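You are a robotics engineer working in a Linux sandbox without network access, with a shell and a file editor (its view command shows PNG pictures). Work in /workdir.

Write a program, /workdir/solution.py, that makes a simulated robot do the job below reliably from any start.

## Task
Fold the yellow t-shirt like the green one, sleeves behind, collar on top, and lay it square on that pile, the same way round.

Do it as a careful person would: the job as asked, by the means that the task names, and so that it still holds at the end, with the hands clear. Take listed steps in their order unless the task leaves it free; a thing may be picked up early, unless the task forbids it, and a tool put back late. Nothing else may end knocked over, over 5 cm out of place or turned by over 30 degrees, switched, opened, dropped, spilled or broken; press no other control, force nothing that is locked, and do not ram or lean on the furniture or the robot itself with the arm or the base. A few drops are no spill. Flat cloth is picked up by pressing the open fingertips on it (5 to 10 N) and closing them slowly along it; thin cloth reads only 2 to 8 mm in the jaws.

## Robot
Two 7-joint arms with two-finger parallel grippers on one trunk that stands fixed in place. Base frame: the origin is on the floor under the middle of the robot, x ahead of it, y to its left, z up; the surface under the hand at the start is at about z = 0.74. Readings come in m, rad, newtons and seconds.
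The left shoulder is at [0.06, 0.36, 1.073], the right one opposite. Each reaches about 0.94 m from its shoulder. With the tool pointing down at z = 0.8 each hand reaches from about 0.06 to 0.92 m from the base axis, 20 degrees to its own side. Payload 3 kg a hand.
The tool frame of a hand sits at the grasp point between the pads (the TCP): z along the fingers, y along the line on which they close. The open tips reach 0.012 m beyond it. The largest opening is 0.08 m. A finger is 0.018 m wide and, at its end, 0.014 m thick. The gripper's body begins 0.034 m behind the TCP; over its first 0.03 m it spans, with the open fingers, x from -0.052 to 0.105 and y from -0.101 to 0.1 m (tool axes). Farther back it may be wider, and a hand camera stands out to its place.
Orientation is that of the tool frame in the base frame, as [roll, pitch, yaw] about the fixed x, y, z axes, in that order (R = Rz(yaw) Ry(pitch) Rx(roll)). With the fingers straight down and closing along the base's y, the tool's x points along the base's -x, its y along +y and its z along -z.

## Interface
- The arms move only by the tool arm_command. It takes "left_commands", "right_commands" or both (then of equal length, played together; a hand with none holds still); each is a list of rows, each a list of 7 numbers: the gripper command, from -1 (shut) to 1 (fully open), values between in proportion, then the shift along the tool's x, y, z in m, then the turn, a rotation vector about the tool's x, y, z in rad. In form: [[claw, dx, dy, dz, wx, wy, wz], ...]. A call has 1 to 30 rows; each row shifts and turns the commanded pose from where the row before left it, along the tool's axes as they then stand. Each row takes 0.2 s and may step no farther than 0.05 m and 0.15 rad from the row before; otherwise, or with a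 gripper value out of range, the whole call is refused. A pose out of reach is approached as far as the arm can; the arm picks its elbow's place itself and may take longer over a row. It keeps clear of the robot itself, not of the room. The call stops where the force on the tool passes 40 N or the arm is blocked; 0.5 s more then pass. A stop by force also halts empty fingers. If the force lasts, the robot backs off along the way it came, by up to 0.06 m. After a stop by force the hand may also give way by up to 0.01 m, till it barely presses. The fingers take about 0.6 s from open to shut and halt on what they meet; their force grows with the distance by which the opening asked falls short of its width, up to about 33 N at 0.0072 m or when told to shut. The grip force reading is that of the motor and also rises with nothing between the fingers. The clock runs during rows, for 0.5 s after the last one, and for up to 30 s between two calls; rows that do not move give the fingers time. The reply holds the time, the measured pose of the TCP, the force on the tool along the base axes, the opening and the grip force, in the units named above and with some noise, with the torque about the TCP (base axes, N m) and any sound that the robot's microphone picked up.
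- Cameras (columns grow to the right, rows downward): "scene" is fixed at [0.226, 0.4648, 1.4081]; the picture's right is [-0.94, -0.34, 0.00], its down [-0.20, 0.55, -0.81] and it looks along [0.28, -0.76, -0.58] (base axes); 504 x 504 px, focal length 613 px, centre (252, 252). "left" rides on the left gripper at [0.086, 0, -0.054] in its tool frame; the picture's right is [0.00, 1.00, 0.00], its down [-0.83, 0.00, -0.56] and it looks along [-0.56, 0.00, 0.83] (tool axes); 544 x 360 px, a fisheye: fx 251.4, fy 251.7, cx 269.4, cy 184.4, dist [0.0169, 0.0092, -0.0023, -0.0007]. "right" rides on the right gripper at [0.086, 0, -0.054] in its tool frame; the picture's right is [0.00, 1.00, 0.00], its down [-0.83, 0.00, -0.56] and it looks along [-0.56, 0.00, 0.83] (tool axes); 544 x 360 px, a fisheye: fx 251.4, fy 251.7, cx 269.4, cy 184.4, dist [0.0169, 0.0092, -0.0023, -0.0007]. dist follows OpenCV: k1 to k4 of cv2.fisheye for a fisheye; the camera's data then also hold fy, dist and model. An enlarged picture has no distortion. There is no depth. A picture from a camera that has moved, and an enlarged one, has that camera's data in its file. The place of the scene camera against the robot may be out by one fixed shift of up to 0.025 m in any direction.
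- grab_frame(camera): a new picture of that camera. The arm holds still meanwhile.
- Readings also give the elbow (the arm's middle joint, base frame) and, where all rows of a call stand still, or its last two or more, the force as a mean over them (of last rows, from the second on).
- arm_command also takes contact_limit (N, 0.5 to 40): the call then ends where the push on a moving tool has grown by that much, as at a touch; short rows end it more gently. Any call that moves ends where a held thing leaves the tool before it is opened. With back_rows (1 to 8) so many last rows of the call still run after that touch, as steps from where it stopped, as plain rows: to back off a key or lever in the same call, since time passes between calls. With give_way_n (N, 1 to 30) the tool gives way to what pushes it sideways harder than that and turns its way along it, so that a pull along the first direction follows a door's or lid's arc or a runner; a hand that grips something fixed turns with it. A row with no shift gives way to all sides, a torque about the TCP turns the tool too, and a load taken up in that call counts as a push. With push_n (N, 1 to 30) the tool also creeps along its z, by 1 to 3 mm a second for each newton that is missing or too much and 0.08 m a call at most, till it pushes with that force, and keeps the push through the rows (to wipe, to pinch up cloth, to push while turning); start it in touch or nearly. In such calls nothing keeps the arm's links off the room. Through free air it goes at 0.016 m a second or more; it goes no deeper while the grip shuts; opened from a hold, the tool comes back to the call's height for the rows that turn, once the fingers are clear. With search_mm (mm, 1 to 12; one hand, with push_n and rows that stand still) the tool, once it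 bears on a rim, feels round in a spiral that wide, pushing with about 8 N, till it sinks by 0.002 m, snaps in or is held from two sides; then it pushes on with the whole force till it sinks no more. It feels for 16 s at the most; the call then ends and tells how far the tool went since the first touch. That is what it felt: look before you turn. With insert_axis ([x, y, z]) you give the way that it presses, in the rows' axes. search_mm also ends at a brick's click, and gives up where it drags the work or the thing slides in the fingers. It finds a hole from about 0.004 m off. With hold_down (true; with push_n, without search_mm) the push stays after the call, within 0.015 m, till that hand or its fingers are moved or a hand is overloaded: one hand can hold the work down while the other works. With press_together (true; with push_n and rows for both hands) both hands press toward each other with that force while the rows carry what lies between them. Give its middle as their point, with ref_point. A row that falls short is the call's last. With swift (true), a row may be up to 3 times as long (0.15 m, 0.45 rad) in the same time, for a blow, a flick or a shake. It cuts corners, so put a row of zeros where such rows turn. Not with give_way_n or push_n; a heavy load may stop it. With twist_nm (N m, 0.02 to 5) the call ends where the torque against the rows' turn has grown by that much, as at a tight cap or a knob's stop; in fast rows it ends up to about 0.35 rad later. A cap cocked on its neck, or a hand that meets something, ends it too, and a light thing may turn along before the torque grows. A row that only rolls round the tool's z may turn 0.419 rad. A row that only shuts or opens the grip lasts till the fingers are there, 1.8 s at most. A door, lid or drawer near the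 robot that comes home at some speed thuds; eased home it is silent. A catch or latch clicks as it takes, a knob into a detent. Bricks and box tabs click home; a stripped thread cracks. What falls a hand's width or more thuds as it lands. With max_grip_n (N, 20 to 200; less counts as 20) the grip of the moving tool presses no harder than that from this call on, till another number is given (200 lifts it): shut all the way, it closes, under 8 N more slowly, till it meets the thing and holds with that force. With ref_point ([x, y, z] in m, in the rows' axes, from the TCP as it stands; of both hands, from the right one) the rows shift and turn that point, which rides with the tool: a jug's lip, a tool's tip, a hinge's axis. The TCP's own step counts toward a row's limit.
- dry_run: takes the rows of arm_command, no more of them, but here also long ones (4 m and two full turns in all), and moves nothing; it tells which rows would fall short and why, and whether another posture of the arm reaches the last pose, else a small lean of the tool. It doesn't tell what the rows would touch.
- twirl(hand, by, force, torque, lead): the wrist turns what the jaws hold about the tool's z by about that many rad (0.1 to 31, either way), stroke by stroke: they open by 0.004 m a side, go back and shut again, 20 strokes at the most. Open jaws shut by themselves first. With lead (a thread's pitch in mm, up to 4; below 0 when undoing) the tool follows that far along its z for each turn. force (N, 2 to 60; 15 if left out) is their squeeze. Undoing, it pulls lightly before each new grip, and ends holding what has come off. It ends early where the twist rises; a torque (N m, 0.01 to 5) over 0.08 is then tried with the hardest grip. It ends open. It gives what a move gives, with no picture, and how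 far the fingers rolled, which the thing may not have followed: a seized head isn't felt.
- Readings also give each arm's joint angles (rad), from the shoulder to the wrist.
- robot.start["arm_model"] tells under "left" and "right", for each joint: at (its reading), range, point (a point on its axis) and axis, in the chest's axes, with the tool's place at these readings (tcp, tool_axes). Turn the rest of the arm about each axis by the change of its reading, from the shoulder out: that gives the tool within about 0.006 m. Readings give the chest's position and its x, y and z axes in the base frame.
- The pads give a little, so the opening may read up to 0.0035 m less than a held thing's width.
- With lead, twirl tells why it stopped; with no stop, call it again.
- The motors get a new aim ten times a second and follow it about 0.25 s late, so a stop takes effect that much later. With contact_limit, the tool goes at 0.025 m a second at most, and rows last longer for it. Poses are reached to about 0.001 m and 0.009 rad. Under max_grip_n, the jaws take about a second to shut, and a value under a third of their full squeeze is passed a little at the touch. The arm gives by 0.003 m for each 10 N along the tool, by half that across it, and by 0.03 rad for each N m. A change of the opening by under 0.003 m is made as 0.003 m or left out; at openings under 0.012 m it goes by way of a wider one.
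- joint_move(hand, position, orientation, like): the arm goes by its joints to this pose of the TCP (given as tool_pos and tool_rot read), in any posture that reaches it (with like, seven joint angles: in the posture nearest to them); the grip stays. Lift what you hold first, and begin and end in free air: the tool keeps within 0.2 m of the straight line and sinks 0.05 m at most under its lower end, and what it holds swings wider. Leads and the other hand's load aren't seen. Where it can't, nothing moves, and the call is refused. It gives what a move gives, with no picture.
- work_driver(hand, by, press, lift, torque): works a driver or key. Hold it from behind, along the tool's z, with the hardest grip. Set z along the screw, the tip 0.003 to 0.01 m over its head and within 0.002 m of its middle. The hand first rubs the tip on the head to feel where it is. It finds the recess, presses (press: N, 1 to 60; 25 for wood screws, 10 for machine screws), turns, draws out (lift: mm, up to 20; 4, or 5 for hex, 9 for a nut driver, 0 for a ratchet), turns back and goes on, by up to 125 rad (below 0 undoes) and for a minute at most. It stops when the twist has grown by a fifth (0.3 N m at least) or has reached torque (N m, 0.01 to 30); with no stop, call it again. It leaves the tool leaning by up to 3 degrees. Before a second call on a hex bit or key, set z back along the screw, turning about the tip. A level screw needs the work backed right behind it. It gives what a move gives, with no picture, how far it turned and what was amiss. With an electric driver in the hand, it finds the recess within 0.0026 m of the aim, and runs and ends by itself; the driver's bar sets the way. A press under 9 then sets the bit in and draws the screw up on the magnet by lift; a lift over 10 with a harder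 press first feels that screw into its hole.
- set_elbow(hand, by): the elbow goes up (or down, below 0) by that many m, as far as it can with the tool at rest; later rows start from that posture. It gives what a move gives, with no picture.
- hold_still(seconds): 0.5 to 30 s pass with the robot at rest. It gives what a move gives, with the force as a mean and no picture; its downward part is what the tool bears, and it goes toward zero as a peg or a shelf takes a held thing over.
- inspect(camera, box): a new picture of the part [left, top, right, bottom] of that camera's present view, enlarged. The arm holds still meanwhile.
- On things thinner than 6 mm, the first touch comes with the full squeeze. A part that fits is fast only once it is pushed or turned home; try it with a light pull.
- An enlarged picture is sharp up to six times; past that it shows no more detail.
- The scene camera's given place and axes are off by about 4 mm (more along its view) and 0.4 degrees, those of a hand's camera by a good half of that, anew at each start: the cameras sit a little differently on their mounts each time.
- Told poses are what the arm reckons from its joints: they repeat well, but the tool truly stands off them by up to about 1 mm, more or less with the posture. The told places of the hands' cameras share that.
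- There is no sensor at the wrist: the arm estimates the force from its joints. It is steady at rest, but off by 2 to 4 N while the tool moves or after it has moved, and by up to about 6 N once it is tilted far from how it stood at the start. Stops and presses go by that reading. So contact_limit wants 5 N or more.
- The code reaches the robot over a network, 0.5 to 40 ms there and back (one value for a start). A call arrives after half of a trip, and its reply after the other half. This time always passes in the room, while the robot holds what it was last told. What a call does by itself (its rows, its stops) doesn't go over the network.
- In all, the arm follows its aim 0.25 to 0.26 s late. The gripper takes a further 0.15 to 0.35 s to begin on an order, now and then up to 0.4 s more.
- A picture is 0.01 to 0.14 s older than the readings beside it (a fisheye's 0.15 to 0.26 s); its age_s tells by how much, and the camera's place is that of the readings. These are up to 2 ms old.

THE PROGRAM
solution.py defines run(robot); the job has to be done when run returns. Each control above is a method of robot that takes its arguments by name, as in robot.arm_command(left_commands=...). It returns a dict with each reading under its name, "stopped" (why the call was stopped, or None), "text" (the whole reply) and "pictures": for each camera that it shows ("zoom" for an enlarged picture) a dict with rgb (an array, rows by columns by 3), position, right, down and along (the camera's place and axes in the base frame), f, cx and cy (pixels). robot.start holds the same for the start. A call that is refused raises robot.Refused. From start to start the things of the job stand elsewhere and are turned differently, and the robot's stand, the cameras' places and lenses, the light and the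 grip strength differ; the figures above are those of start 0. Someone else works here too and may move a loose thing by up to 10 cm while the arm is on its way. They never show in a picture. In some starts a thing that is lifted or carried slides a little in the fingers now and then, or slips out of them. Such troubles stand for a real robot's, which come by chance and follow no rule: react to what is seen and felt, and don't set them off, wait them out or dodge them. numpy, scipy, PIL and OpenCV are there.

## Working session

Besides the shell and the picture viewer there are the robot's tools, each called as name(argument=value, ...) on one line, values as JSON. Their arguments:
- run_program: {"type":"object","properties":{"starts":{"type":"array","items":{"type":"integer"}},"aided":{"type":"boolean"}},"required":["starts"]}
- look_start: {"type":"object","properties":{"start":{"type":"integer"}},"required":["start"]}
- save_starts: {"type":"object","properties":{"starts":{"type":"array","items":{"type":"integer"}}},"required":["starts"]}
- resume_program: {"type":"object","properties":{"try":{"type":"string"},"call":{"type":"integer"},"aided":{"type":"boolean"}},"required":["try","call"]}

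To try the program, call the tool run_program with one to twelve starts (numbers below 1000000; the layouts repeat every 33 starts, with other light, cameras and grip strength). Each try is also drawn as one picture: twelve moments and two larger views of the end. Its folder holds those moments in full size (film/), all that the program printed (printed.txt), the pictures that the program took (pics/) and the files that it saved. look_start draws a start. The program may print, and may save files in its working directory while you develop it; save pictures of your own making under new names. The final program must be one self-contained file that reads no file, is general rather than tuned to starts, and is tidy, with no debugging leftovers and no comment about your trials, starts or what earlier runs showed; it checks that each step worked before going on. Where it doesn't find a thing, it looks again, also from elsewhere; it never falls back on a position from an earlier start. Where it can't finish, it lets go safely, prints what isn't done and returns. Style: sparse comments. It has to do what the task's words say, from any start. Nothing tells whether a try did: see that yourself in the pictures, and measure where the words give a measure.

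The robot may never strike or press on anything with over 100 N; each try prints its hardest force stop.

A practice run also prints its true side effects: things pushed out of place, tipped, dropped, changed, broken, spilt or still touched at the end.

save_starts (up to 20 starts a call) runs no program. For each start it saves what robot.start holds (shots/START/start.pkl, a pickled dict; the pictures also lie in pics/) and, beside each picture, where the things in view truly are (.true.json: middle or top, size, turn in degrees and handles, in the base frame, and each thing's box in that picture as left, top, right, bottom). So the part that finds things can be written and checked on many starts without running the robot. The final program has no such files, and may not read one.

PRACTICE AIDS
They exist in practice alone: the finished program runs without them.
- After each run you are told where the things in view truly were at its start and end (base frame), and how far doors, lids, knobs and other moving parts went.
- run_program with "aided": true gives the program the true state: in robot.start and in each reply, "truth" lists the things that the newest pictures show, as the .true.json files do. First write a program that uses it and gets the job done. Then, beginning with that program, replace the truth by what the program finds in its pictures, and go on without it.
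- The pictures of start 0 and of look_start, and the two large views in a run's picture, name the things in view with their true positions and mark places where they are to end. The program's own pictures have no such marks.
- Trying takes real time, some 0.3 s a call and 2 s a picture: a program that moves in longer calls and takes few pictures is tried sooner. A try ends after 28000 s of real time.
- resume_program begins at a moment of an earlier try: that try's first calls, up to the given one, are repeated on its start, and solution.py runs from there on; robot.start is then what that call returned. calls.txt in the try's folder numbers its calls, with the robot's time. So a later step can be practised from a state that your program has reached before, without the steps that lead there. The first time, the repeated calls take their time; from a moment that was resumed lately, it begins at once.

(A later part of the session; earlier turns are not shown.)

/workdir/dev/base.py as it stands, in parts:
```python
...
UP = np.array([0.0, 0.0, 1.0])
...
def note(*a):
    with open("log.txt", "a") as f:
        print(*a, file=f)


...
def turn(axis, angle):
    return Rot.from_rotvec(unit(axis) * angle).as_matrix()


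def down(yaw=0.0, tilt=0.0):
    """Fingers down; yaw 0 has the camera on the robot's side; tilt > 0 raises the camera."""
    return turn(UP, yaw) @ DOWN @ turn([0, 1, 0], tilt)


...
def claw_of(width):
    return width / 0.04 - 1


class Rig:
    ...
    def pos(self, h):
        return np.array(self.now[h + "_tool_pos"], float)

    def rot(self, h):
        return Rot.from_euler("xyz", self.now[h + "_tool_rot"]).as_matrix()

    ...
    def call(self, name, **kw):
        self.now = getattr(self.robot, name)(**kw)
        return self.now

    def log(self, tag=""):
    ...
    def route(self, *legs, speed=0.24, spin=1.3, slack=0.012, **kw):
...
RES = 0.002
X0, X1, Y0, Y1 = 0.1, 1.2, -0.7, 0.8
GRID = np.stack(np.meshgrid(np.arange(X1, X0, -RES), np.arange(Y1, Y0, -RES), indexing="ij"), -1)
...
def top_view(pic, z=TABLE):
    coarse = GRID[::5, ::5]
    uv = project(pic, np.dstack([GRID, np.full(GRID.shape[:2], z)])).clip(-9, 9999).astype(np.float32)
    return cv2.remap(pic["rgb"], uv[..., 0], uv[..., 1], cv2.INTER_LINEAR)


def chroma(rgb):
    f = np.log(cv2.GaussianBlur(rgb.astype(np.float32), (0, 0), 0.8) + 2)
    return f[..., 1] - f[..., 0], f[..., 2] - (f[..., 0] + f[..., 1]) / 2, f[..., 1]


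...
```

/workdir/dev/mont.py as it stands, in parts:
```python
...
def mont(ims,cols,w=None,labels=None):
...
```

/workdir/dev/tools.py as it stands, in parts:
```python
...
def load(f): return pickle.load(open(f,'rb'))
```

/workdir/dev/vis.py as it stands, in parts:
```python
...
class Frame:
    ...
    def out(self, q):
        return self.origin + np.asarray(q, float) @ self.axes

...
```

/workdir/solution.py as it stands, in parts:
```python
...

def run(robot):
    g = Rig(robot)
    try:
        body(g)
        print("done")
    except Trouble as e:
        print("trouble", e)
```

run_program(starts=[0,1,7,8,11,14,17,18,22,25,26,32], aided=true)

```text
start 0: the program ran to its end; ended at 6 s after 7 calls; force stops 0; side effects: none; picture: runs/018_start0/film.png
truly, at the start (base frame, m): yellow t-shirt middle [0.416, -0.048, 0.77], its own corners (two of the hem, then the upper outer ends) [[0.382, -0.034, 0.741], [0.395, 0.023, 0.742], [0.374, -0.013, 0.763], [0.45, -0.05, 0.741]], the middle of its top edge [0.454, 0.013, 0.743], 21% lying open; folded green t-shirt middle [0.417, -0.329, 0.771], turned -96.0 degrees; folded blue t-shirt middle [0.427, -0.332, 0.75], turned -99.0 degrees
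truly, at the end (base frame, m): yellow t-shirt middle [0.416, -0.048, 0.77], its own corners (two of the hem, then the upper outer ends) [[0.382, -0.034, 0.741], [0.395, 0.023, 0.742], [0.374, -0.013, 0.763], [0.45, -0.05, 0.741]], the middle of its top edge [0.454, 0.013, 0.743], 21% lying open; folded green t-shirt middle [0.417, -0.329, 0.771], turned -96.0 degrees; folded blue t-shirt middle [0.427, -0.332, 0.75], turned -99.0 degrees
done

start 1: the program ran to its end; ended at 6 s after 7 calls; force stops 0; side effects: none; picture: runs/018_start1/film.png
truly, at the start (base frame, m): yellow t-shirt middle [0.687, -0.162, 0.77], its own corners (two of the hem, then the upper outer ends) [[0.651, -0.166, 0.741], [0.635, -0.11, 0.742], [0.634, -0.151, 0.763], [0.718, -0.148, 0.741]], the middle of its top edge [0.691, -0.09, 0.743], 21% lying open; folded green t-shirt middle [0.641, -0.439, 0.771], turned -56.0 degrees; folded blue t-shirt middle [0.645, -0.434, 0.75], turned -58.0 degrees
truly, at the end (base frame, m): yellow t-shirt middle [0.687, -0.162, 0.77], its own corners (two of the hem, then the upper outer ends) [[0.651, -0.166, 0.741], [0.635, -0.11, 0.742], [0.634, -0.151, 0.763], [0.718, -0.148, 0.741]], the middle of its top edge [0.691, -0.09, 0.743], 21% lying open; folded green t-shirt middle [0.641, -0.439, 0.771], turned -56.0 degrees; folded blue t-shirt middle [0.645, -0.434, 0.75], turned -58.0 degrees
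done

start 7: the program ran to its end; ended at 6 s after 7 calls; force stops 0; side effects: none; picture: runs/018_start7/film.png
truly, at the start (base frame, m): yellow t-shirt middle [0.542, -0.11, 0.77], its own corners (two of the hem, then the upper outer ends) [[0.513, -0.087, 0.741], [0.542, -0.036, 0.742], [0.511, -0.064, 0.763], [0.574, -0.121, 0.741]], the middle of its top edge [0.595, -0.061, 0.743], 21% lying open; folded green t-shirt middle [0.539, -0.424, 0.771], turned -71.0 degrees; folded blue t-shirt middle [0.547, -0.414, 0.75], turned -74.0 degrees
truly, at the end (base frame, m): yellow t-shirt middle [0.542, -0.11, 0.77], its own corners (two of the hem, then the upper outer ends) [[0.513, -0.087, 0.741], [0.542, -0.036, 0.742], [0.511, -0.064, 0.763], [0.574, -0.121, 0.741]], the middle of its top edge [0.595, -0.061, 0.743], 21% lying open; folded green t-shirt middle [0.539, -0.424, 0.771], turned -71.0 degrees; folded blue t-shirt middle [0.547, -0.414, 0.75], turned -74.0 degrees
done

start 8: the program ran to its end; ended at 6 s after 7 calls; force stops 0; side effects: none; picture: runs/018_start8/film.png
truly, at the start (base frame, m): yellow t-shirt middle [0.669, -0.003, 0.77], its own corners (two of the hem, then the upper outer ends) [[0.633, 0.003, 0.741], [0.633, 0.062, 0.742], [0.62, 0.022, 0.763], [0.703, 0.003, 0.741]], the middle of its top edge [0.692, 0.065, 0.743], 21% lying open; folded green t-shirt middle [0.599, -0.378, 0.771], turned -101.0 degrees; folded blue t-shirt middle [0.609, -0.38, 0.75], turned -103.0 degrees
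truly, at the end (base frame, m): yellow t-shirt middle [0.669, -0.003, 0.77], its own corners (two of the hem, then the upper outer ends) [[0.633, 0.003, 0.741], [0.633, 0.062, 0.742], [0.62, 0.022, 0.763], [0.703, 0.003, 0.741]], the middle of its top edge [0.692, 0.065, 0.743], 21% lying open; folded green t-shirt middle [0.599, -0.378, 0.771], turned -101.0 degrees; folded blue t-shirt middle [0.609, -0.38, 0.75], turned -103.0 degrees
done

start 11: the program ran to its end; ended at 6 s after 7 calls; force stops 0; side effects: none; picture: runs/018_start11/film.png
truly, at the start (base frame, m): yellow t-shirt middle [0.589, -0.033, 0.77], its own corners (two of the hem, then the upper outer ends) [[0.553, -0.025, 0.741], [0.555, 0.033, 0.742], [0.541, -0.006, 0.763], [0.623, -0.028, 0.741]], the middle of its top edge [0.615, 0.035, 0.743], 21% lying open; folded green t-shirt middle [0.544, -0.348, 0.771], turned -79.0 degrees; folded blue t-shirt middle [0.555, -0.336, 0.75], turned -82.0 degrees
truly, at the end (base frame, m): yellow t-shirt middle [0.589, -0.033, 0.77], its own corners (two of the hem, then the upper outer ends) [[0.553, -0.025, 0.741], [0.555, 0.033, 0.742], [0.541, -0.006, 0.763], [0.623, -0.028, 0.741]], the middle of its top edge [0.615, 0.035, 0.743], 21% lying open; folded green t-shirt middle [0.544, -0.348, 0.771], turned -79.0 degrees; folded blue t-shirt middle [0.555, -0.336, 0.75], turned -82.0 degrees
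done

start 14: the program ran to its end; ended at 4 s after 7 calls; force stops 0; side effects: none; picture: runs/018_start14/film.png
truly, at the start (base frame, m): yellow t-shirt middle [0.574, -0.051, 0.77], its own corners (two of the hem, then the upper outer ends) [[0.547, -0.026, 0.741], [0.579, 0.023, 0.742], [0.547, -0.004, 0.763], [0.605, -0.065, 0.741]], the middle of its top edge [0.63, -0.006, 0.743], 21% lying open; folded green t-shirt middle [0.712, -0.358, 0.771], turned -112.0 degrees; folded blue t-shirt middle [0.721, -0.354, 0.75], turned -114.0 degrees
truly, at the end (base frame, m): yellow t-shirt middle [0.574, -0.051, 0.77], its own corners (two of the hem, then the upper outer ends) [[0.547, -0.026, 0.741], [0.579, 0.023, 0.742], [0.547, -0.004, 0.763], [0.605, -0.065, 0.741]], the middle of its top edge [0.63, -0.006, 0.743], 21% lying open; folded green t-shirt middle [0.712, -0.358, 0.771], turned -112.0 degrees; folded blue t-shirt middle [0.721, -0.354, 0.75], turned -114.0 degrees
done

start 17: the program ran to its end; ended at 4 s after 7 calls; force stops 0; side effects: none; picture: runs/018_start17/film.png
truly, at the start (base frame, m): yellow t-shirt middle [0.454, -0.143, 0.77], its own corners (two of the hem, then the upper outer ends) [[0.418, -0.137, 0.741], [0.418, -0.078, 0.742], [0.405, -0.118, 0.763], [0.488, -0.138, 0.741]], the middle of its top edge [0.478, -0.075, 0.743], 21% lying open; folded green t-shirt middle [0.446, -0.42, 0.771], turned -106.0 degrees; folded blue t-shirt middle [0.456, -0.419, 0.75], turned -108.0 degrees
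truly, at the end (base frame, m): yellow t-shirt middle [0.454, -0.143, 0.77], its own corners (two of the hem, then the upper outer ends) [[0.418, -0.137, 0.741], [0.418, -0.078, 0.742], [0.405, -0.118, 0.763], [0.488, -0.138, 0.741]], the middle of its top edge [0.478, -0.075, 0.743], 21% lying open; folded green t-shirt middle [0.446, -0.42, 0.771], turned -106.0 degrees; folded blue t-shirt middle [0.456, -0.419, 0.75], turned -108.0 degrees
done

start 18: the program ran to its end; ended at 5 s after 7 calls; force stops 0; side effects: none; picture: runs/018_start18/film.png
truly, at the start (base frame, m): yellow t-shirt middle [0.766, -0.124, 0.77], its own corners (two of the hem, then the upper outer ends) [[0.734, -0.106, 0.741], [0.754, -0.051, 0.742], [0.729, -0.084, 0.763], [0.799, -0.13, 0.741]], the middle of its top edge [0.811, -0.067, 0.743], 21% lying open; folded green t-shirt middle [0.75, -0.384, 0.771], turned -100.0 degrees; folded blue t-shirt middle [0.76, -0.387, 0.75], turned -102.0 degrees
truly, at the end (base frame, m): yellow t-shirt middle [0.766, -0.124, 0.77], its own corners (two of the hem, then the upper outer ends) [[0.734, -0.106, 0.741], [0.754, -0.051, 0.742], [0.729, -0.084, 0.763], [0.799, -0.13, 0.741]], the middle of its top edge [0.811, -0.067, 0.743], 21% lying open; folded green t-shirt middle [0.75, -0.384, 0.771], turned -100.0 degrees; folded blue t-shirt middle [0.76, -0.387, 0.75], turned -102.0 degrees
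done

start 22: the program ran to its end; ended at 4 s after 7 calls; force stops 0; side effects: none; picture: runs/018_start22/film.png
truly, at the start (base frame, m): yellow t-shirt middle [0.479, -0.147, 0.77], its own corners (two of the hem, then the upper outer ends) [[0.443, -0.139, 0.741], [0.447, -0.08, 0.742], [0.432, -0.119, 0.763], [0.513, -0.143, 0.741]], the middle of its top edge [0.506, -0.08, 0.743], 21% lying open; folded green t-shirt middle [0.421, -0.379, 0.771], turned -107.0 degrees; folded blue t-shirt middle [0.431, -0.377, 0.75], turned -109.0 degrees
truly, at the end (base frame, m): yellow t-shirt middle [0.479, -0.147, 0.77], its own corners (two of the hem, then the upper outer ends) [[0.443, -0.139, 0.741], [0.447, -0.08, 0.742], [0.432, -0.119, 0.763], [0.513, -0.143, 0.741]], the middle of its top edge [0.506, -0.08, 0.743], 21% lying open; folded green t-shirt middle [0.421, -0.379, 0.771], turned -107.0 degrees; folded blue t-shirt middle [0.431, -0.377, 0.75], turned -109.0 degrees
done

start 25: the program ran to its end; ended at 6 s after 7 calls; force stops 0; side effects: none; picture: runs/018_start25/film.png
truly, at the start (base frame, m): yellow t-shirt middle [0.604, -0.041, 0.77], its own corners (two of the hem, then the upper outer ends) [[0.567, -0.044, 0.741], [0.553, 0.013, 0.742], [0.55, -0.029, 0.763], [0.635, -0.027, 0.741]], the middle of its top edge [0.609, 0.031, 0.743], 21% lying open; folded green t-shirt middle [0.519, -0.384, 0.771], turned -96.0 degrees; folded blue t-shirt middle [0.529, -0.387, 0.75], turned -99.0 degrees; scrap tray middle [0.768, 0.525, 0.751], turned -90.0 degrees
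truly, at the end (base frame, m): yellow t-shirt middle [0.604, -0.041, 0.77], its own corners (two of the hem, then the upper outer ends) [[0.567, -0.044, 0.741], [0.553, 0.013, 0.742], [0.55, -0.029, 0.763], [0.635, -0.027, 0.741]], the middle of its top edge [0.609, 0.031, 0.743], 21% lying open; folded green t-shirt middle [0.519, -0.384, 0.771], turned -96.0 degrees; folded blue t-shirt middle [0.529, -0.387, 0.75], turned -99.0 degrees
done

start 26: the program ran to its end; ended at 4 s after 7 calls; force stops 0; side effects: none; picture: runs/018_start26/film.png
truly, at the start (base frame, m): yellow t-shirt middle [0.449, -0.204, 0.77], its own corners (two of the hem, then the upper outer ends) [[0.415, -0.189, 0.741], [0.432, -0.132, 0.742], [0.409, -0.167, 0.763], [0.483, -0.208, 0.741]], the middle of its top edge [0.489, -0.145, 0.743], 21% lying open; folded green t-shirt middle [0.456, -0.441, 0.771], turned -83.0 degrees; folded blue t-shirt middle [0.468, -0.431, 0.75], turned -85.0 degrees
truly, at the end (base frame, m): yellow t-shirt middle [0.449, -0.204, 0.77], its own corners (two of the hem, then the upper outer ends) [[0.415, -0.189, 0.741], [0.432, -0.132, 0.742], [0.409, -0.167, 0.763], [0.483, -0.208, 0.741]], the middle of its top edge [0.489, -0.145, 0.743], 21% lying open; folded green t-shirt middle [0.456, -0.441, 0.771], turned -83.0 degrees; folded blue t-shirt middle [0.468, -0.431, 0.75], turned -85.0 degrees
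done

start 32: the program ran to its end; ended at 4 s after 7 calls; force stops 0; side effects: none; picture: runs/018_start32/film.png
truly, at the start (base frame, m): yellow t-shirt middle [0.599, -0.217, 0.77], its own corners (two of the hem, then the upper outer ends) [[0.568, -0.198, 0.741], [0.589, -0.144, 0.742], [0.563, -0.176, 0.763], [0.633, -0.224, 0.741]], the middle of its top edge [0.646, -0.162, 0.743], 21% lying open; folded green t-shirt middle [0.589, -0.455, 0.771], turned -67.0 degrees; folded blue t-shirt middle [0.596, -0.448, 0.75], turned -69.0 degrees
truly, at the end (base frame, m): yellow t-shirt middle [0.599, -0.217, 0.77], its own corners (two of the hem, then the upper outer ends) [[0.568, -0.198, 0.741], [0.589, -0.144, 0.742], [0.563, -0.176, 0.763], [0.633, -0.224, 0.741]], the middle of its top edge [0.646, -0.162, 0.743], 21% lying open; folded green t-shirt middle [0.589, -0.455, 0.771], turned -67.0 degrees; folded blue t-shirt middle [0.596, -0.448, 0.75], turned -69.0 degrees
done
```

```bash
cd /workdir; for s in 0 1 7 8 11 14 17 18 22 25 26 32; do echo -n "$s "; grep -h "^{'edge\|^\[" runs/018_start$s/log.txt | tr '\n' ' ' | cut -c1-230; echo; done; cat > /tmp/a.py <<'EOF'
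from dev.tools import *
ims=[];lab=[]
for s in [0,1,7,8,11,14,17,18,22,25,26,32]:
    p=load(f'runs/018_start{s}/v004_pile_rz.pkl')
    im=top_view(p); x=p['position'][0]; r=int((X1-x)/RES)
    ims.append(cv2.resize(im[r-110:r+110,475:750,::-1],(385,308))); lab.append(s)
cv2.imwrite('dev/m1.png',mont(ims,4,385,lab))
EOF
cp /tmp/a.py dev/t2.py; python3 -m dev.t2
```

```text
0 {'edge': 0.234, 'wall': -0.536, 'low': -0.219, 'high': 0.456, 'clear': 0.516} [ 0.41161633 -0.32577019] [0.059, -0.574, 0.166, 2.649, 0.105, 1.066, 1.717] [-0.0438, -0.352, 1.3821] 

1 {'edge': 0.436, 'wall': -0.63, 'low': -0.307, 'high': 0.372, 'clear': 0.72} [ 0.63379107 -0.43676997] [0.88, 0.154, -0.965, 1.983, 0.147, 1.075, 1.419] [0.173, -0.33, 1.3779] 

7 {'edge': 0.288, 'wall': -0.582, 'low': -0.301, 'high': 0.416, 'clear': 0.566} [ 0.53285563 -0.42176551] [0.215, -0.218, -0.229, 2.337, -0.059, 1.014, 1.592] [0.0739, -0.3761, 1.3989] 

8 {'edge': 0.434, 'wall': -0.534, 'low': -0.265, 'high': 0.46, 'clear': 0.714} [ 0.58589527 -0.37197865] [0.318, -0.051, -0.244, 2.157, -0.016, 1.033, 1.653] [0.1268, -0.3589, 1.3931] 

11 {'edge': 0.336, 'wall': -0.534, 'low': -0.229, 'high': 0.472, 'clear': 0.62} [ 0.53832758 -0.34683079] [0.389, -0.187, -0.25, 2.306, -0.052, 1.019, 1.744] [0.086, -0.3709, 1.3978] 

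14 {'edge': 0.428, 'wall': -0.53, 'low': -0.237, 'high': 0.458, 'clear': 0.712} [ 0.68763232 -0.35245547] [1.012, 0.419, -1.052, 1.78, 0.391, 1.171, 1.412] [0.209, -0.2569, 1.345] 

17 {'edge': 0.232, 'wall': -0.568, 'low': -0.303, 'high': 0.42, 'clear': 0.512} [ 0.4346933  -0.40825135] [-0.126, -0.527, 0.124, 2.62, 0.073, 1.049, 1.518] [-0.026, -0.339, 1.387] 

18 {'edge': 0.526, 'wall': -0.63, 'low': -0.275, 'high': 0.392, 'clear': 0.814} [ 0.73303605 -0.37723462] [0.836, 0.344, -0.881, 1.785, 0.293, 1.152, 1.433] [0.2119, -0.2871, 1.353] 

22 {'edge': 0.228, 'wall': -0.578, 'low': -0.259, 'high': 0.41, 'clear': 0.506} [ 0.41034049 -0.37194112] [-0.026, -0.607, 0.126, 2.674, 0.086, 1.075, 1.607] [-0.0531, -0.347, 1.3791] 

25 {'edge': 0.336, 'wall': -0.536, 'low': -0.281, 'high': 0.454, 'clear': 0.616} [ 0.50939511 -0.38100498] [0.187, -0.281, -0.117, 2.405, -0.037, 1.018, 1.663] [0.053, -0.371, 1.3989] 

26 {'edge': 0.282, 'wall': -0.624, 'low': -0.327, 'high': 0.364, 'clear': 0.564} [ 0.44859812 -0.43200104] [0.07, -0.48, -0.12, 2.58, -0.061, 1.038, 1.562] [-0.0119, -0.375, 1.391] 

32 {'edge': 0.38, 'wall': -0.612, 'low': -0.329, 'high': 0.368, 'clear': 0.658} [ 0.57145499 -0.44375269] [0.227, -0.094, -0.288, 2.203, -0.028, 1.03, 1.529] [0.113, -0.3719, 1.3948] 
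```

View /workdir/dev/m1.png

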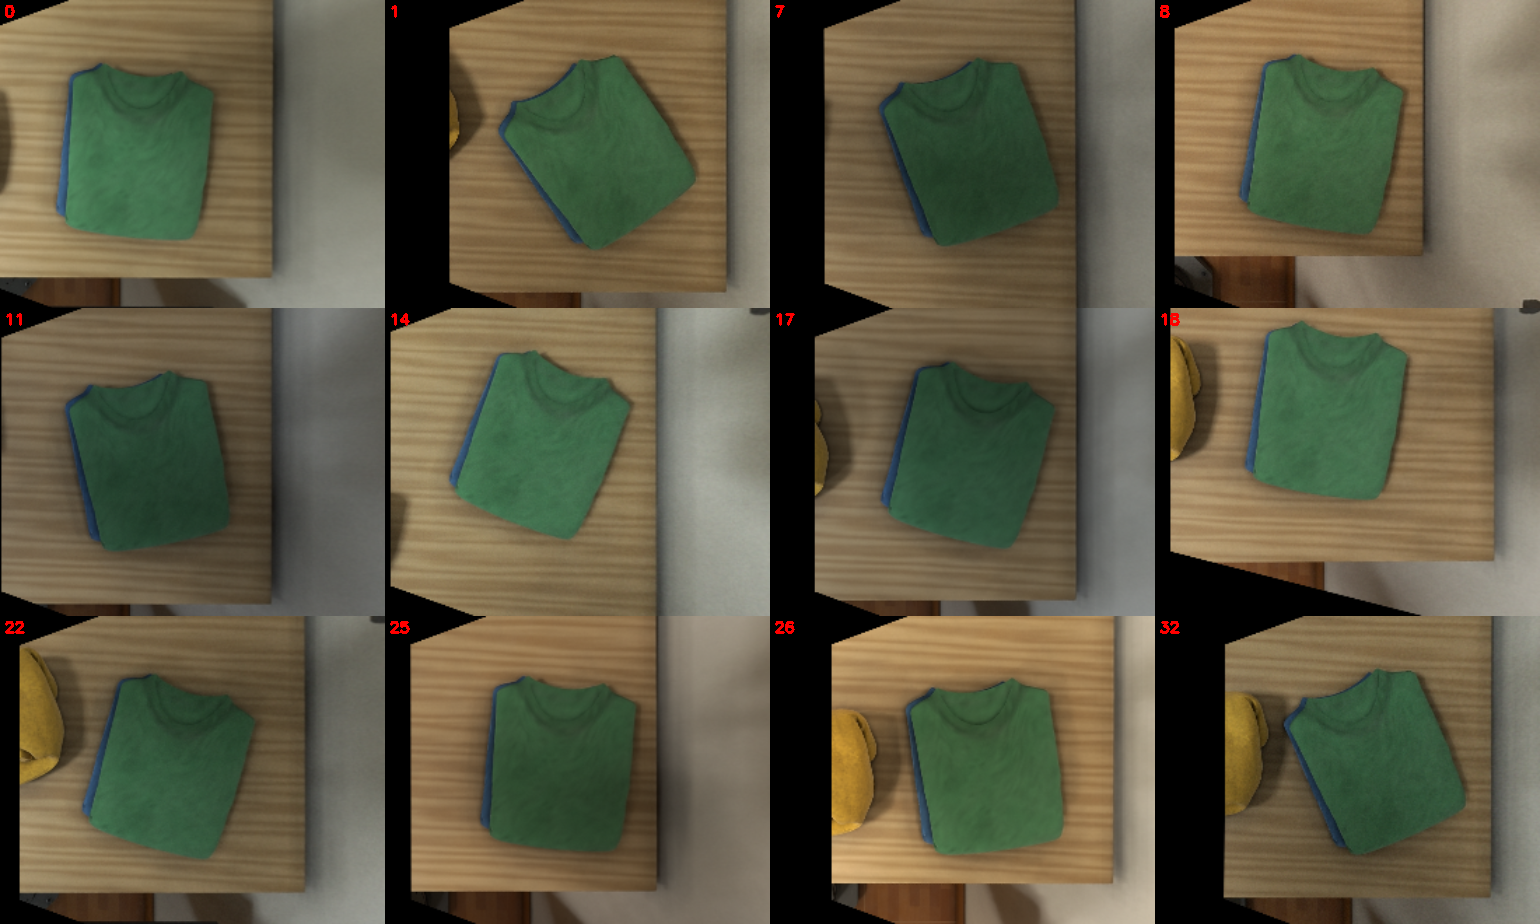

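```bash
cd /workdir; cat > dev/e12.py <<'EOF'


from scipy.optimize import least_squares


def chain(model, q):
    R, t, points = np.eye(3), np.zeros(3), []
    for axis, p, angle in zip(model["axis"], np.array(model["point"]), q - np.array(model["at"])):
        points.append(R @ p + t)
        S = turn(axis, angle)
        R, t = R @ S, t + R @ (p - S @ p)
    return points[3] + 1.073 * UP, R @ model["tcp"] + t + 1.073 * UP, R @ np.transpose(model["tool_axes"])


def swing(g, p, R, elbow):
    model = g.robot.start["arm_model"]["right"]
    lo, hi = np.transpose(model["range"])

    def error(q):
        e, t, S = chain(model, q)
        return np.r_[10 * (t - p), 2 * Rot.from_matrix(S.T @ R).as_rotvec(), e[1] - elbow, 0.01 * q]
    like = least_squares(error, [0.3, 0.3, 0.1, 2, 0, 1, 0], bounds=(lo + 0.1, hi - 0.1)).x
    g.call("joint_move", hand="right", position=list(map(float, p)), orientation=Rot.from_matrix(R).as_euler("xyz").tolist(), like=like.tolist())
    g.aim["right"] = R
    note("swing", np.round(like, 2), g.now["right_joint angles"], g.now["right_elbow"])


def feel(g, step, n, tag):
    d = g.rot("right").T @ step
    r = g.call("arm_command", right_commands=[[g.claw["right"], *map(float, d), 0, 0, 0]] * n, contact_limit=6)
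    g.log(tag)
    note("    ", r["stopped"], r["right_joint angles"])
    g.aim["right"] = g.rot("right")


def body(g):
    g.route({"left": ([0.38, 0.3, 1.25], down()), "right": ([0.5, -0.26, 1.1], down())}, speed=0.45, spin=2)
    T = [t for t in g.robot.start["truth"] if "green" in t["name"]][0]
    c, a = np.array(T["centre"][:2]), np.radians(T["yaw"])
    swing(g, np.array([c[0], -0.36, 0.9]), down(-np.pi / 2), -0.2)
    for yaw, tilt in ((0, 0), (0, -0.14), (0, -0.3), (0.3, -0.14), (-0.3, -0.14)):
        g.route({"right": ([c[0], -0.44, 0.85], down(-np.pi / 2 + yaw, tilt), claw_of(0.04))})
        feel(g, [0, -0.01, 0], 12, f"wall {yaw} {tilt}")
        g.route({"right": (g.pos("right") + [0, 0.04, 0],)}, slack=0.03)
    F = Frame(c, a + np.pi / 2)
    for tilt in (0, -0.14, -0.3):
        g.route({"right": ([*F.out([-0.135, 0]), 0.85], down(F.angle - np.pi / 2, 0), claw_of(0.0))}, spin=2) if tilt == 0 else None
        g.route({"right": ([*F.out([0, 0.115]), 0.85], down(F.angle - (0 if tilt == 0 else -np.pi / 2), tilt), claw_of(0.0))}, {"right": ([*F.out([0, 0.115]), 0.79],)}, spin=2)
        feel(g, [0, 0, -0.004], 12, f"down {tilt}")
        g.route({"right": (g.pos("right") + [0, 0, 0.08],)}, slack=0.03)


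def run(robot):
    g = Rig(robot)
    try:
        body(g)
        print("done")
    except Trouble as e:
        print("trouble", e)
EOF
python3 - <<'EOF'
s=open('/workdir/dev/e12.py').read()
a=s.index("    for tilt in (0, -0.14, -0.3):\n        g.route({\"right\": ([*F.out([-0.135")
b=s.index("def run(")
s=s[:a]+'''    for q, yaw, tilt in (([0, 0.115], -np.pi / 2, 0), ([0.14, 0], -np.pi / 2, 0), ([0.14, 0], -np.pi / 2, -0.2), ([0.14, 0], -0.2, 0), ([0.14, 0], -0.2, -0.14), ([0.14, 0], -0.2, -0.3)):
        g.route({"right": ([*F.out(q), 0.86], down(F.angle + yaw, tilt), claw_of(0.01))}, {"right": ([*F.out(q), 0.785],)}, spin=2)
        feel(g, [0, 0, -0.004], 10, f"down {q} {yaw:.1f} {tilt}")
        g.route({"right": (g.pos("right") + [0, 0, 0.08],)}, slack=0.03)


'''+s[b:]
open('/workdir/dev/e12.py','w').write(s)
EOF
cat dev/base.py dev/vis.py dev/e12.py > solution.py
cat > dev/t2.py <<'EOF'
from dev.tools import *
for s in [0,1,7,8,11,14,17,18,22,25,26,32]:
    p=load(f'runs/018_start{s}/v004_pile_rz.pkl')
    im=top_view(p); gr,bl,lum=chroma(im)
    rows=np.abs(GRID[:,0,0]-p['position'][0])<0.1
    y=GRID[0,:,1]
    prof=np.median(bl[rows],0); L=np.median(lum[rows],0)
    k=(y<-0.5)&(y>-0.66); d=np.gradient(prof); i=np.argmax(d*k)
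    print(s,round(y[i],3),np.round(L[i-3:i+10]-L[i-6],2))
EOF
python3 -m dev.t2
```

```text
0 -0.54 [-0.03 -0.08 -0.25 -0.44 -0.45 -0.36 -0.27 -0.21 -0.15 -0.1  -0.04 -0.
  0.03]
1 -0.638 [-0.03 -0.05 -0.19 -0.39 -0.36 -0.25 -0.17 -0.11 -0.03  0.03  0.08  0.12
  0.15]
7 -0.586 [ 0.   -0.   -0.08 -0.26 -0.39 -0.37 -0.25 -0.14 -0.08 -0.03  0.01  0.06
  0.12]
8 -0.534 [-0.04 -0.14 -0.37 -0.51 -0.35 -0.22 -0.15 -0.09 -0.02  0.04  0.08  0.12
  0.14]
11 -0.538 [-0.05 -0.09 -0.24 -0.46 -0.49 -0.42 -0.34 -0.27 -0.19 -0.1  -0.05 -0.
  0.05]
14 -0.538 [-0.04 -0.09 -0.2  -0.28 -0.23 -0.16 -0.11 -0.05  0.01  0.05  0.09  0.12
  0.15]
17 -0.588 [-0.   -0.04 -0.22 -0.45 -0.44 -0.31 -0.19 -0.09 -0.02  0.03  0.07  0.1
  0.13]
18 -0.634 [-0.05 -0.07 -0.13 -0.22 -0.28 -0.26 -0.21 -0.18 -0.15 -0.13 -0.1  -0.06
 -0.03]
22 -0.586 [-0.01 -0.05 -0.16 -0.33 -0.36 -0.3  -0.22 -0.14 -0.09 -0.03  0.02  0.06
  0.1 ]
25 -0.54 [-0.03 -0.15 -0.44 -0.61 -0.48 -0.32 -0.21 -0.13 -0.06 -0.01  0.04  0.08
  0.12]
26 -0.64 [-0.03 -0.04 -0.09 -0.21 -0.28 -0.28 -0.26 -0.21 -0.16 -0.09 -0.01  0.04
  0.1 ]
32 -0.63 [-0.01 -0.03 -0.12 -0.33 -0.36 -0.25 -0.16 -0.09 -0.03  0.01  0.05  0.1
  0.13]
```

run_program(starts=[0,11], aided=true)

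```text
start 0: the program ran to its end; ended at 61 s after 58 calls; force stops 1, the hardest at 40 N; side effects: none; picture: runs/019_start0/film.png
truly, at the start (base frame, m): yellow t-shirt middle [0.416, -0.048, 0.77], its own corners (two of the hem, then the upper outer ends) [[0.382, -0.034, 0.741], [0.395, 0.023, 0.742], [0.374, -0.013, 0.763], [0.45, -0.05, 0.741]], the middle of its top edge [0.454, 0.013, 0.743], 21% lying open; folded green t-shirt middle [0.417, -0.329, 0.771], turned -96.0 degrees; folded blue t-shirt middle [0.427, -0.332, 0.75], turned -99.0 degrees
truly, at the end (base frame, m): yellow t-shirt middle [0.416, -0.048, 0.77], its own corners (two of the hem, then the upper outer ends) [[0.382, -0.034, 0.741], [0.395, 0.023, 0.742], [0.374, -0.013, 0.763], [0.45, -0.05, 0.741]], the middle of its top edge [0.454, 0.013, 0.743], 21% lying open; folded green t-shirt middle [0.416, -0.329, 0.771], turned -96.0 degrees; folded blue t-shirt middle [0.427, -0.332, 0.75], turned -99.0 degrees
done

start 11: the program ran to its end; ended at 63 s after 58 calls; force stops 2, the hardest at 40 N; side effects: none; picture: runs/019_start11/film.png
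truly, at the start (base frame, m): yellow t-shirt middle [0.589, -0.033, 0.77], its own corners (two of the hem, then the upper outer ends) [[0.553, -0.025, 0.741], [0.555, 0.033, 0.742], [0.541, -0.006, 0.763], [0.623, -0.028, 0.741]], the middle of its top edge [0.615, 0.035, 0.743], 21% lying open; folded green t-shirt middle [0.544, -0.348, 0.771], turned -79.0 degrees; folded blue t-shirt middle [0.555, -0.336, 0.75], turned -82.0 degrees
truly, at the end (base frame, m): yellow t-shirt middle [0.589, -0.033, 0.77], its own corners (two of the hem, then the upper outer ends) [[0.553, -0.025, 0.741], [0.555, 0.033, 0.742], [0.541, -0.006, 0.763], [0.623, -0.028, 0.741]], the middle of its top edge [0.615, 0.035, 0.743], 21% lying open; folded green t-shirt middle [0.543, -0.349, 0.771], turned -79.0 degrees; folded blue t-shirt middle [0.554, -0.336, 0.75], turned -82.0 degrees
done
```

```bash
cd /workdir; for s in 0 11; do grep -v truth runs/019_start$s/log.txt | sed 's/| l \[[^|]*|/|/' | cut -c1-200; done
```

```text
   dry {'stopped': None, 'text': 'every row is in reach', 'every row is in reach': ''}
swing [-1.08 -0.54  1.23  2.8   0.82  0.72  0.99] [-1.049, -0.511, 1.201, 2.806, 0.782, 0.7, 1.023] [0.0631, -0.2099, 1.3629]
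wall 0 0 t=9.9/13 | r [ 0.418 -0.498  0.85 ] F[-0.7, 0.3, 0.2] w0.0399 el -0.35
     stopped in row 7 (right hand): the force on the tool changed by as much as was asked; the commanded pose now lies on the row's line, as far along as the tool got [-1.969, -0.124, 1.679, 2.77, 0.3
wall 0 -0.14 t=15.1/20 | r [ 0.417 -0.505  0.85 ] F[-0.5, -0.2, 1.1] w0.0399 el -0.31
     stopped in row 8 (right hand): the force on the tool changed by as much as was asked; the commanded pose now lies on the row's line, as far along as the tool got [-1.916, -0.239, 1.688, 2.794, 0.
wall 0 -0.3 t=20.5/27 | r [ 0.418 -0.514  0.85 ] F[-2.1, 0.5, 1.2] w0.0399 el -0.26
     stopped in row 9 (right hand): the force on the tool changed by as much as was asked; the commanded pose now lies on the row's line, as far along as the tool got [-1.901, -0.387, 1.747, 2.808, 0.
wall 0.3 -0.14 t=25.6/34 | r [ 0.416 -0.502  0.85 ] F[-0.3, -0.2, 0.8] w0.0399 el -0.33
     stopped in row 7 (right hand): the force on the tool changed by as much as was asked; the commanded pose now lies on the row's line, as far along as the tool got [-1.892, -0.164, 1.625, 2.826, 0.
wall -0.3 -0.14 t=31.1/41 | r [ 0.417 -0.502  0.85 ] F[-0.9, -0.7, -0.6] w0.0399 el -0.29
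     stopped in row 7 (right hand): the force on the tool changed by as much as was asked; the commanded pose now lies on the row's line, as far along as the tool got [-1.908, -0.297, 1.707, 2.765, 0.
down [0, 0.115] -1.6 0 t=36.8/54 | r [ 0.43  -0.214  0.752] F[-0.2, -1.9, 1.3] w0.0099 el -0.14
     stopped in row 10 (right hand): the force on the tool changed by as much as was asked; the commanded pose now lies on the row's line, as far along as the tool got [-1.745, -0.611, 2.365, 2.548, 1
down [0.14, 0] -1.6 0 t=41.7/64 | r [ 0.557 -0.344  0.759] F[-0.2, -2.0, 0.3] w0.0099 el -0.18
     stopped in row 9 (right hand): the force on the tool changed by as much as was asked; the commanded pose now lies on the row's line, as far along as the tool got [-2.185, -0.75, 2.339, 2.272, 1.0
down [0.14, 0] -1.6 -0.2 t=46.1/70 | r [ 0.558 -0.344  0.757] F[0.5, 0.7, -0.4] w0.0099 el -0.15
     stopped in row 9 (right hand): the force on the tool changed by as much as was asked; the commanded pose now lies on the row's line, as far along as the tool got [-2.065, -0.843, 2.274, 2.262, 0.
down [0.14, 0] -0.2 0 t=51.5/77 | r [ 0.556 -0.344  0.752] F[-0.9, -0.9, 0.6] w0.0099 el -0.21
     stopped in row 10 (right hand): the force on the tool changed by as much as was asked; the commanded pose now lies on the row's line, as far along as the tool got [-2.313, -0.691, 2.468, 2.281, 0
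down [0.14, 0] -0.2 -0.14 t=56.0/82 | r [ 0.555 -0.343  0.753] F[-0.3, -0.6, -0.3] w0.0099 el -0.19
     stopped in row 10 (right hand): the force on the tool passed its limit at 40 N (the readings are from after the stop); the commanded pose is now the measured one [-2.25, -0.705, 2.47, 2.316, 1.23
down [0.14, 0] -0.2 -0.3 t=60.3/89 | r [ 0.555 -0.344  0.761] F[-1.2, 0.1, 2.5] w0.0099 el -0.18
     stopped in row 8 (right hand): the force on the tool changed by as much as was asked; the commanded pose now lies on the row's line, as far along as the tool got [-2.178, -0.733, 2.457, 2.314, 1.
   dry {'stopped': None, 'text': 'every row is in reach', 'every row is in reach': ''}
swing [ 1.39  0.54 -1.36  2.4   0.78  0.79  1.02] [1.384, 0.511, -1.353, 2.402, 0.756, 0.775, 1.038] [0.171, -0.208, 1.34]
wall 0 0 t=10.6/17 | r [ 0.544 -0.498  0.85 ] F[-0.3, 2.5, 0.8] w0.04 el -0.25
     stopped in row 7 (right hand): the force on the tool changed by as much as was asked; the commanded pose now lies on the row's line, as far along as the tool got [0.871, 0.606, -1.096, 2.325, 0.8
wall 0 -0.14 t=16.4/24 | r [ 0.543 -0.505  0.85 ] F[1.7, 2.2, 1.1] w0.04 el -0.23
     stopped in row 8 (right hand): the force on the tool changed by as much as was asked; the commanded pose now lies on the row's line, as far along as the tool got [0.942, 0.656, -1.122, 2.356, 0.8
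wall 0 -0.3 t=23.2/32 | r [ 0.544 -0.514  0.85 ] F[-0.8, -0.3, 0.1] w0.04 el -0.19
     stopped in row 8 (right hand): the force on the tool changed by as much as was asked; the commanded pose now lies on the row's line, as far along as the tool got [1.018, 0.757, -1.155, 2.368, 0.7
wall 0.3 -0.14 t=27.2/37 | r [ 0.543 -0.451  0.85 ] F[-2.5, 1.6, -1.6] w0.04 el -0.23
     stopped in row 2 (right hand): the force on the tool changed by as much as was asked; the commanded pose now lies on the row's line, as far along as the tool got [1.031, 0.56, -1.089, 2.419, 0.76
wall -0.3 -0.14 t=32.7/43 | r [ 0.544 -0.502  0.85 ] F[-2.1, 3.0, 1.3] w0.04 el -0.21
     stopped in row 7 (right hand): the force on the tool changed by as much as was asked; the commanded pose now lies on the row's line, as far along as the tool got [0.965, 0.705, -1.154, 2.325, 0.8
down [0, 0.115] -1.6 0 t=38.1/50 | r [ 0.523 -0.234  0.752] F[-1.6, -1.5, 2.1] w0.0099 el -0.15
     stopped in row 10 (right hand): the force on the tool changed by as much as was asked; the commanded pose now lies on the row's line, as far along as the tool got [1.166, 0.716, -0.757, 2.32, 1.1
down [0.14, 0] -1.6 0 t=43.3/58 | r [ 0.682 -0.321  0.758] F[-1.2, -1.7, 0.9] w0.01 el -0.19
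     stopped in row 9 (right hand): the force on the tool changed by as much as was asked; the commanded pose now lies on the row's line, as far along as the tool got [0.789, 0.96, -0.766, 1.824, 0.94
down [0.14, 0] -1.6 -0.2 t=47.9/64 | r [ 0.682 -0.321  0.758] F[0.9, -0.1, -1.6] w0.01 el -0.16
     stopped in row 9 (right hand): the force on the tool changed by as much as was asked; the commanded pose now lies on the row's line, as far along as the tool got [0.895, 1.018, -0.824, 1.845, 0.8
down [0.14, 0] -0.2 0 t=53.0/71 | r [ 0.682 -0.322  0.752] F[-0.7, -0.7, 1.5] w0.01 el -0.24
     stopped in row 10 (right hand): the force on the tool passed its limit at 40 N (the readings are from after the stop); the commanded pose is now the measured one [0.574, 0.84, -0.517, 1.85, 0.661
down [0.14, 0] -0.2 -0.14 t=57.7/77 | r [ 0.682 -0.322  0.754] F[0.1, -1.1, 0.9] w0.01 el -0.24
     stopped in row 10 (right hand): the force on the tool passed its limit at 40 N (the readings are from after the stop); the commanded pose is now the measured one [0.553, 0.799, -0.454, 1.936, 0.7
down [0.14, 0] -0.2 -0.3 t=62.1/84 | r [ 0.681 -0.321  0.762] F[-0.8, -0.9, 0.2] w0.01 el -0.26
     stopped in row 8 (right hand): the force on the tool changed by as much as was asked; the commanded pose now lies on the row's line, as far along as the tool got [0.476, 0.747, -0.323, 2.016, 0.8
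```

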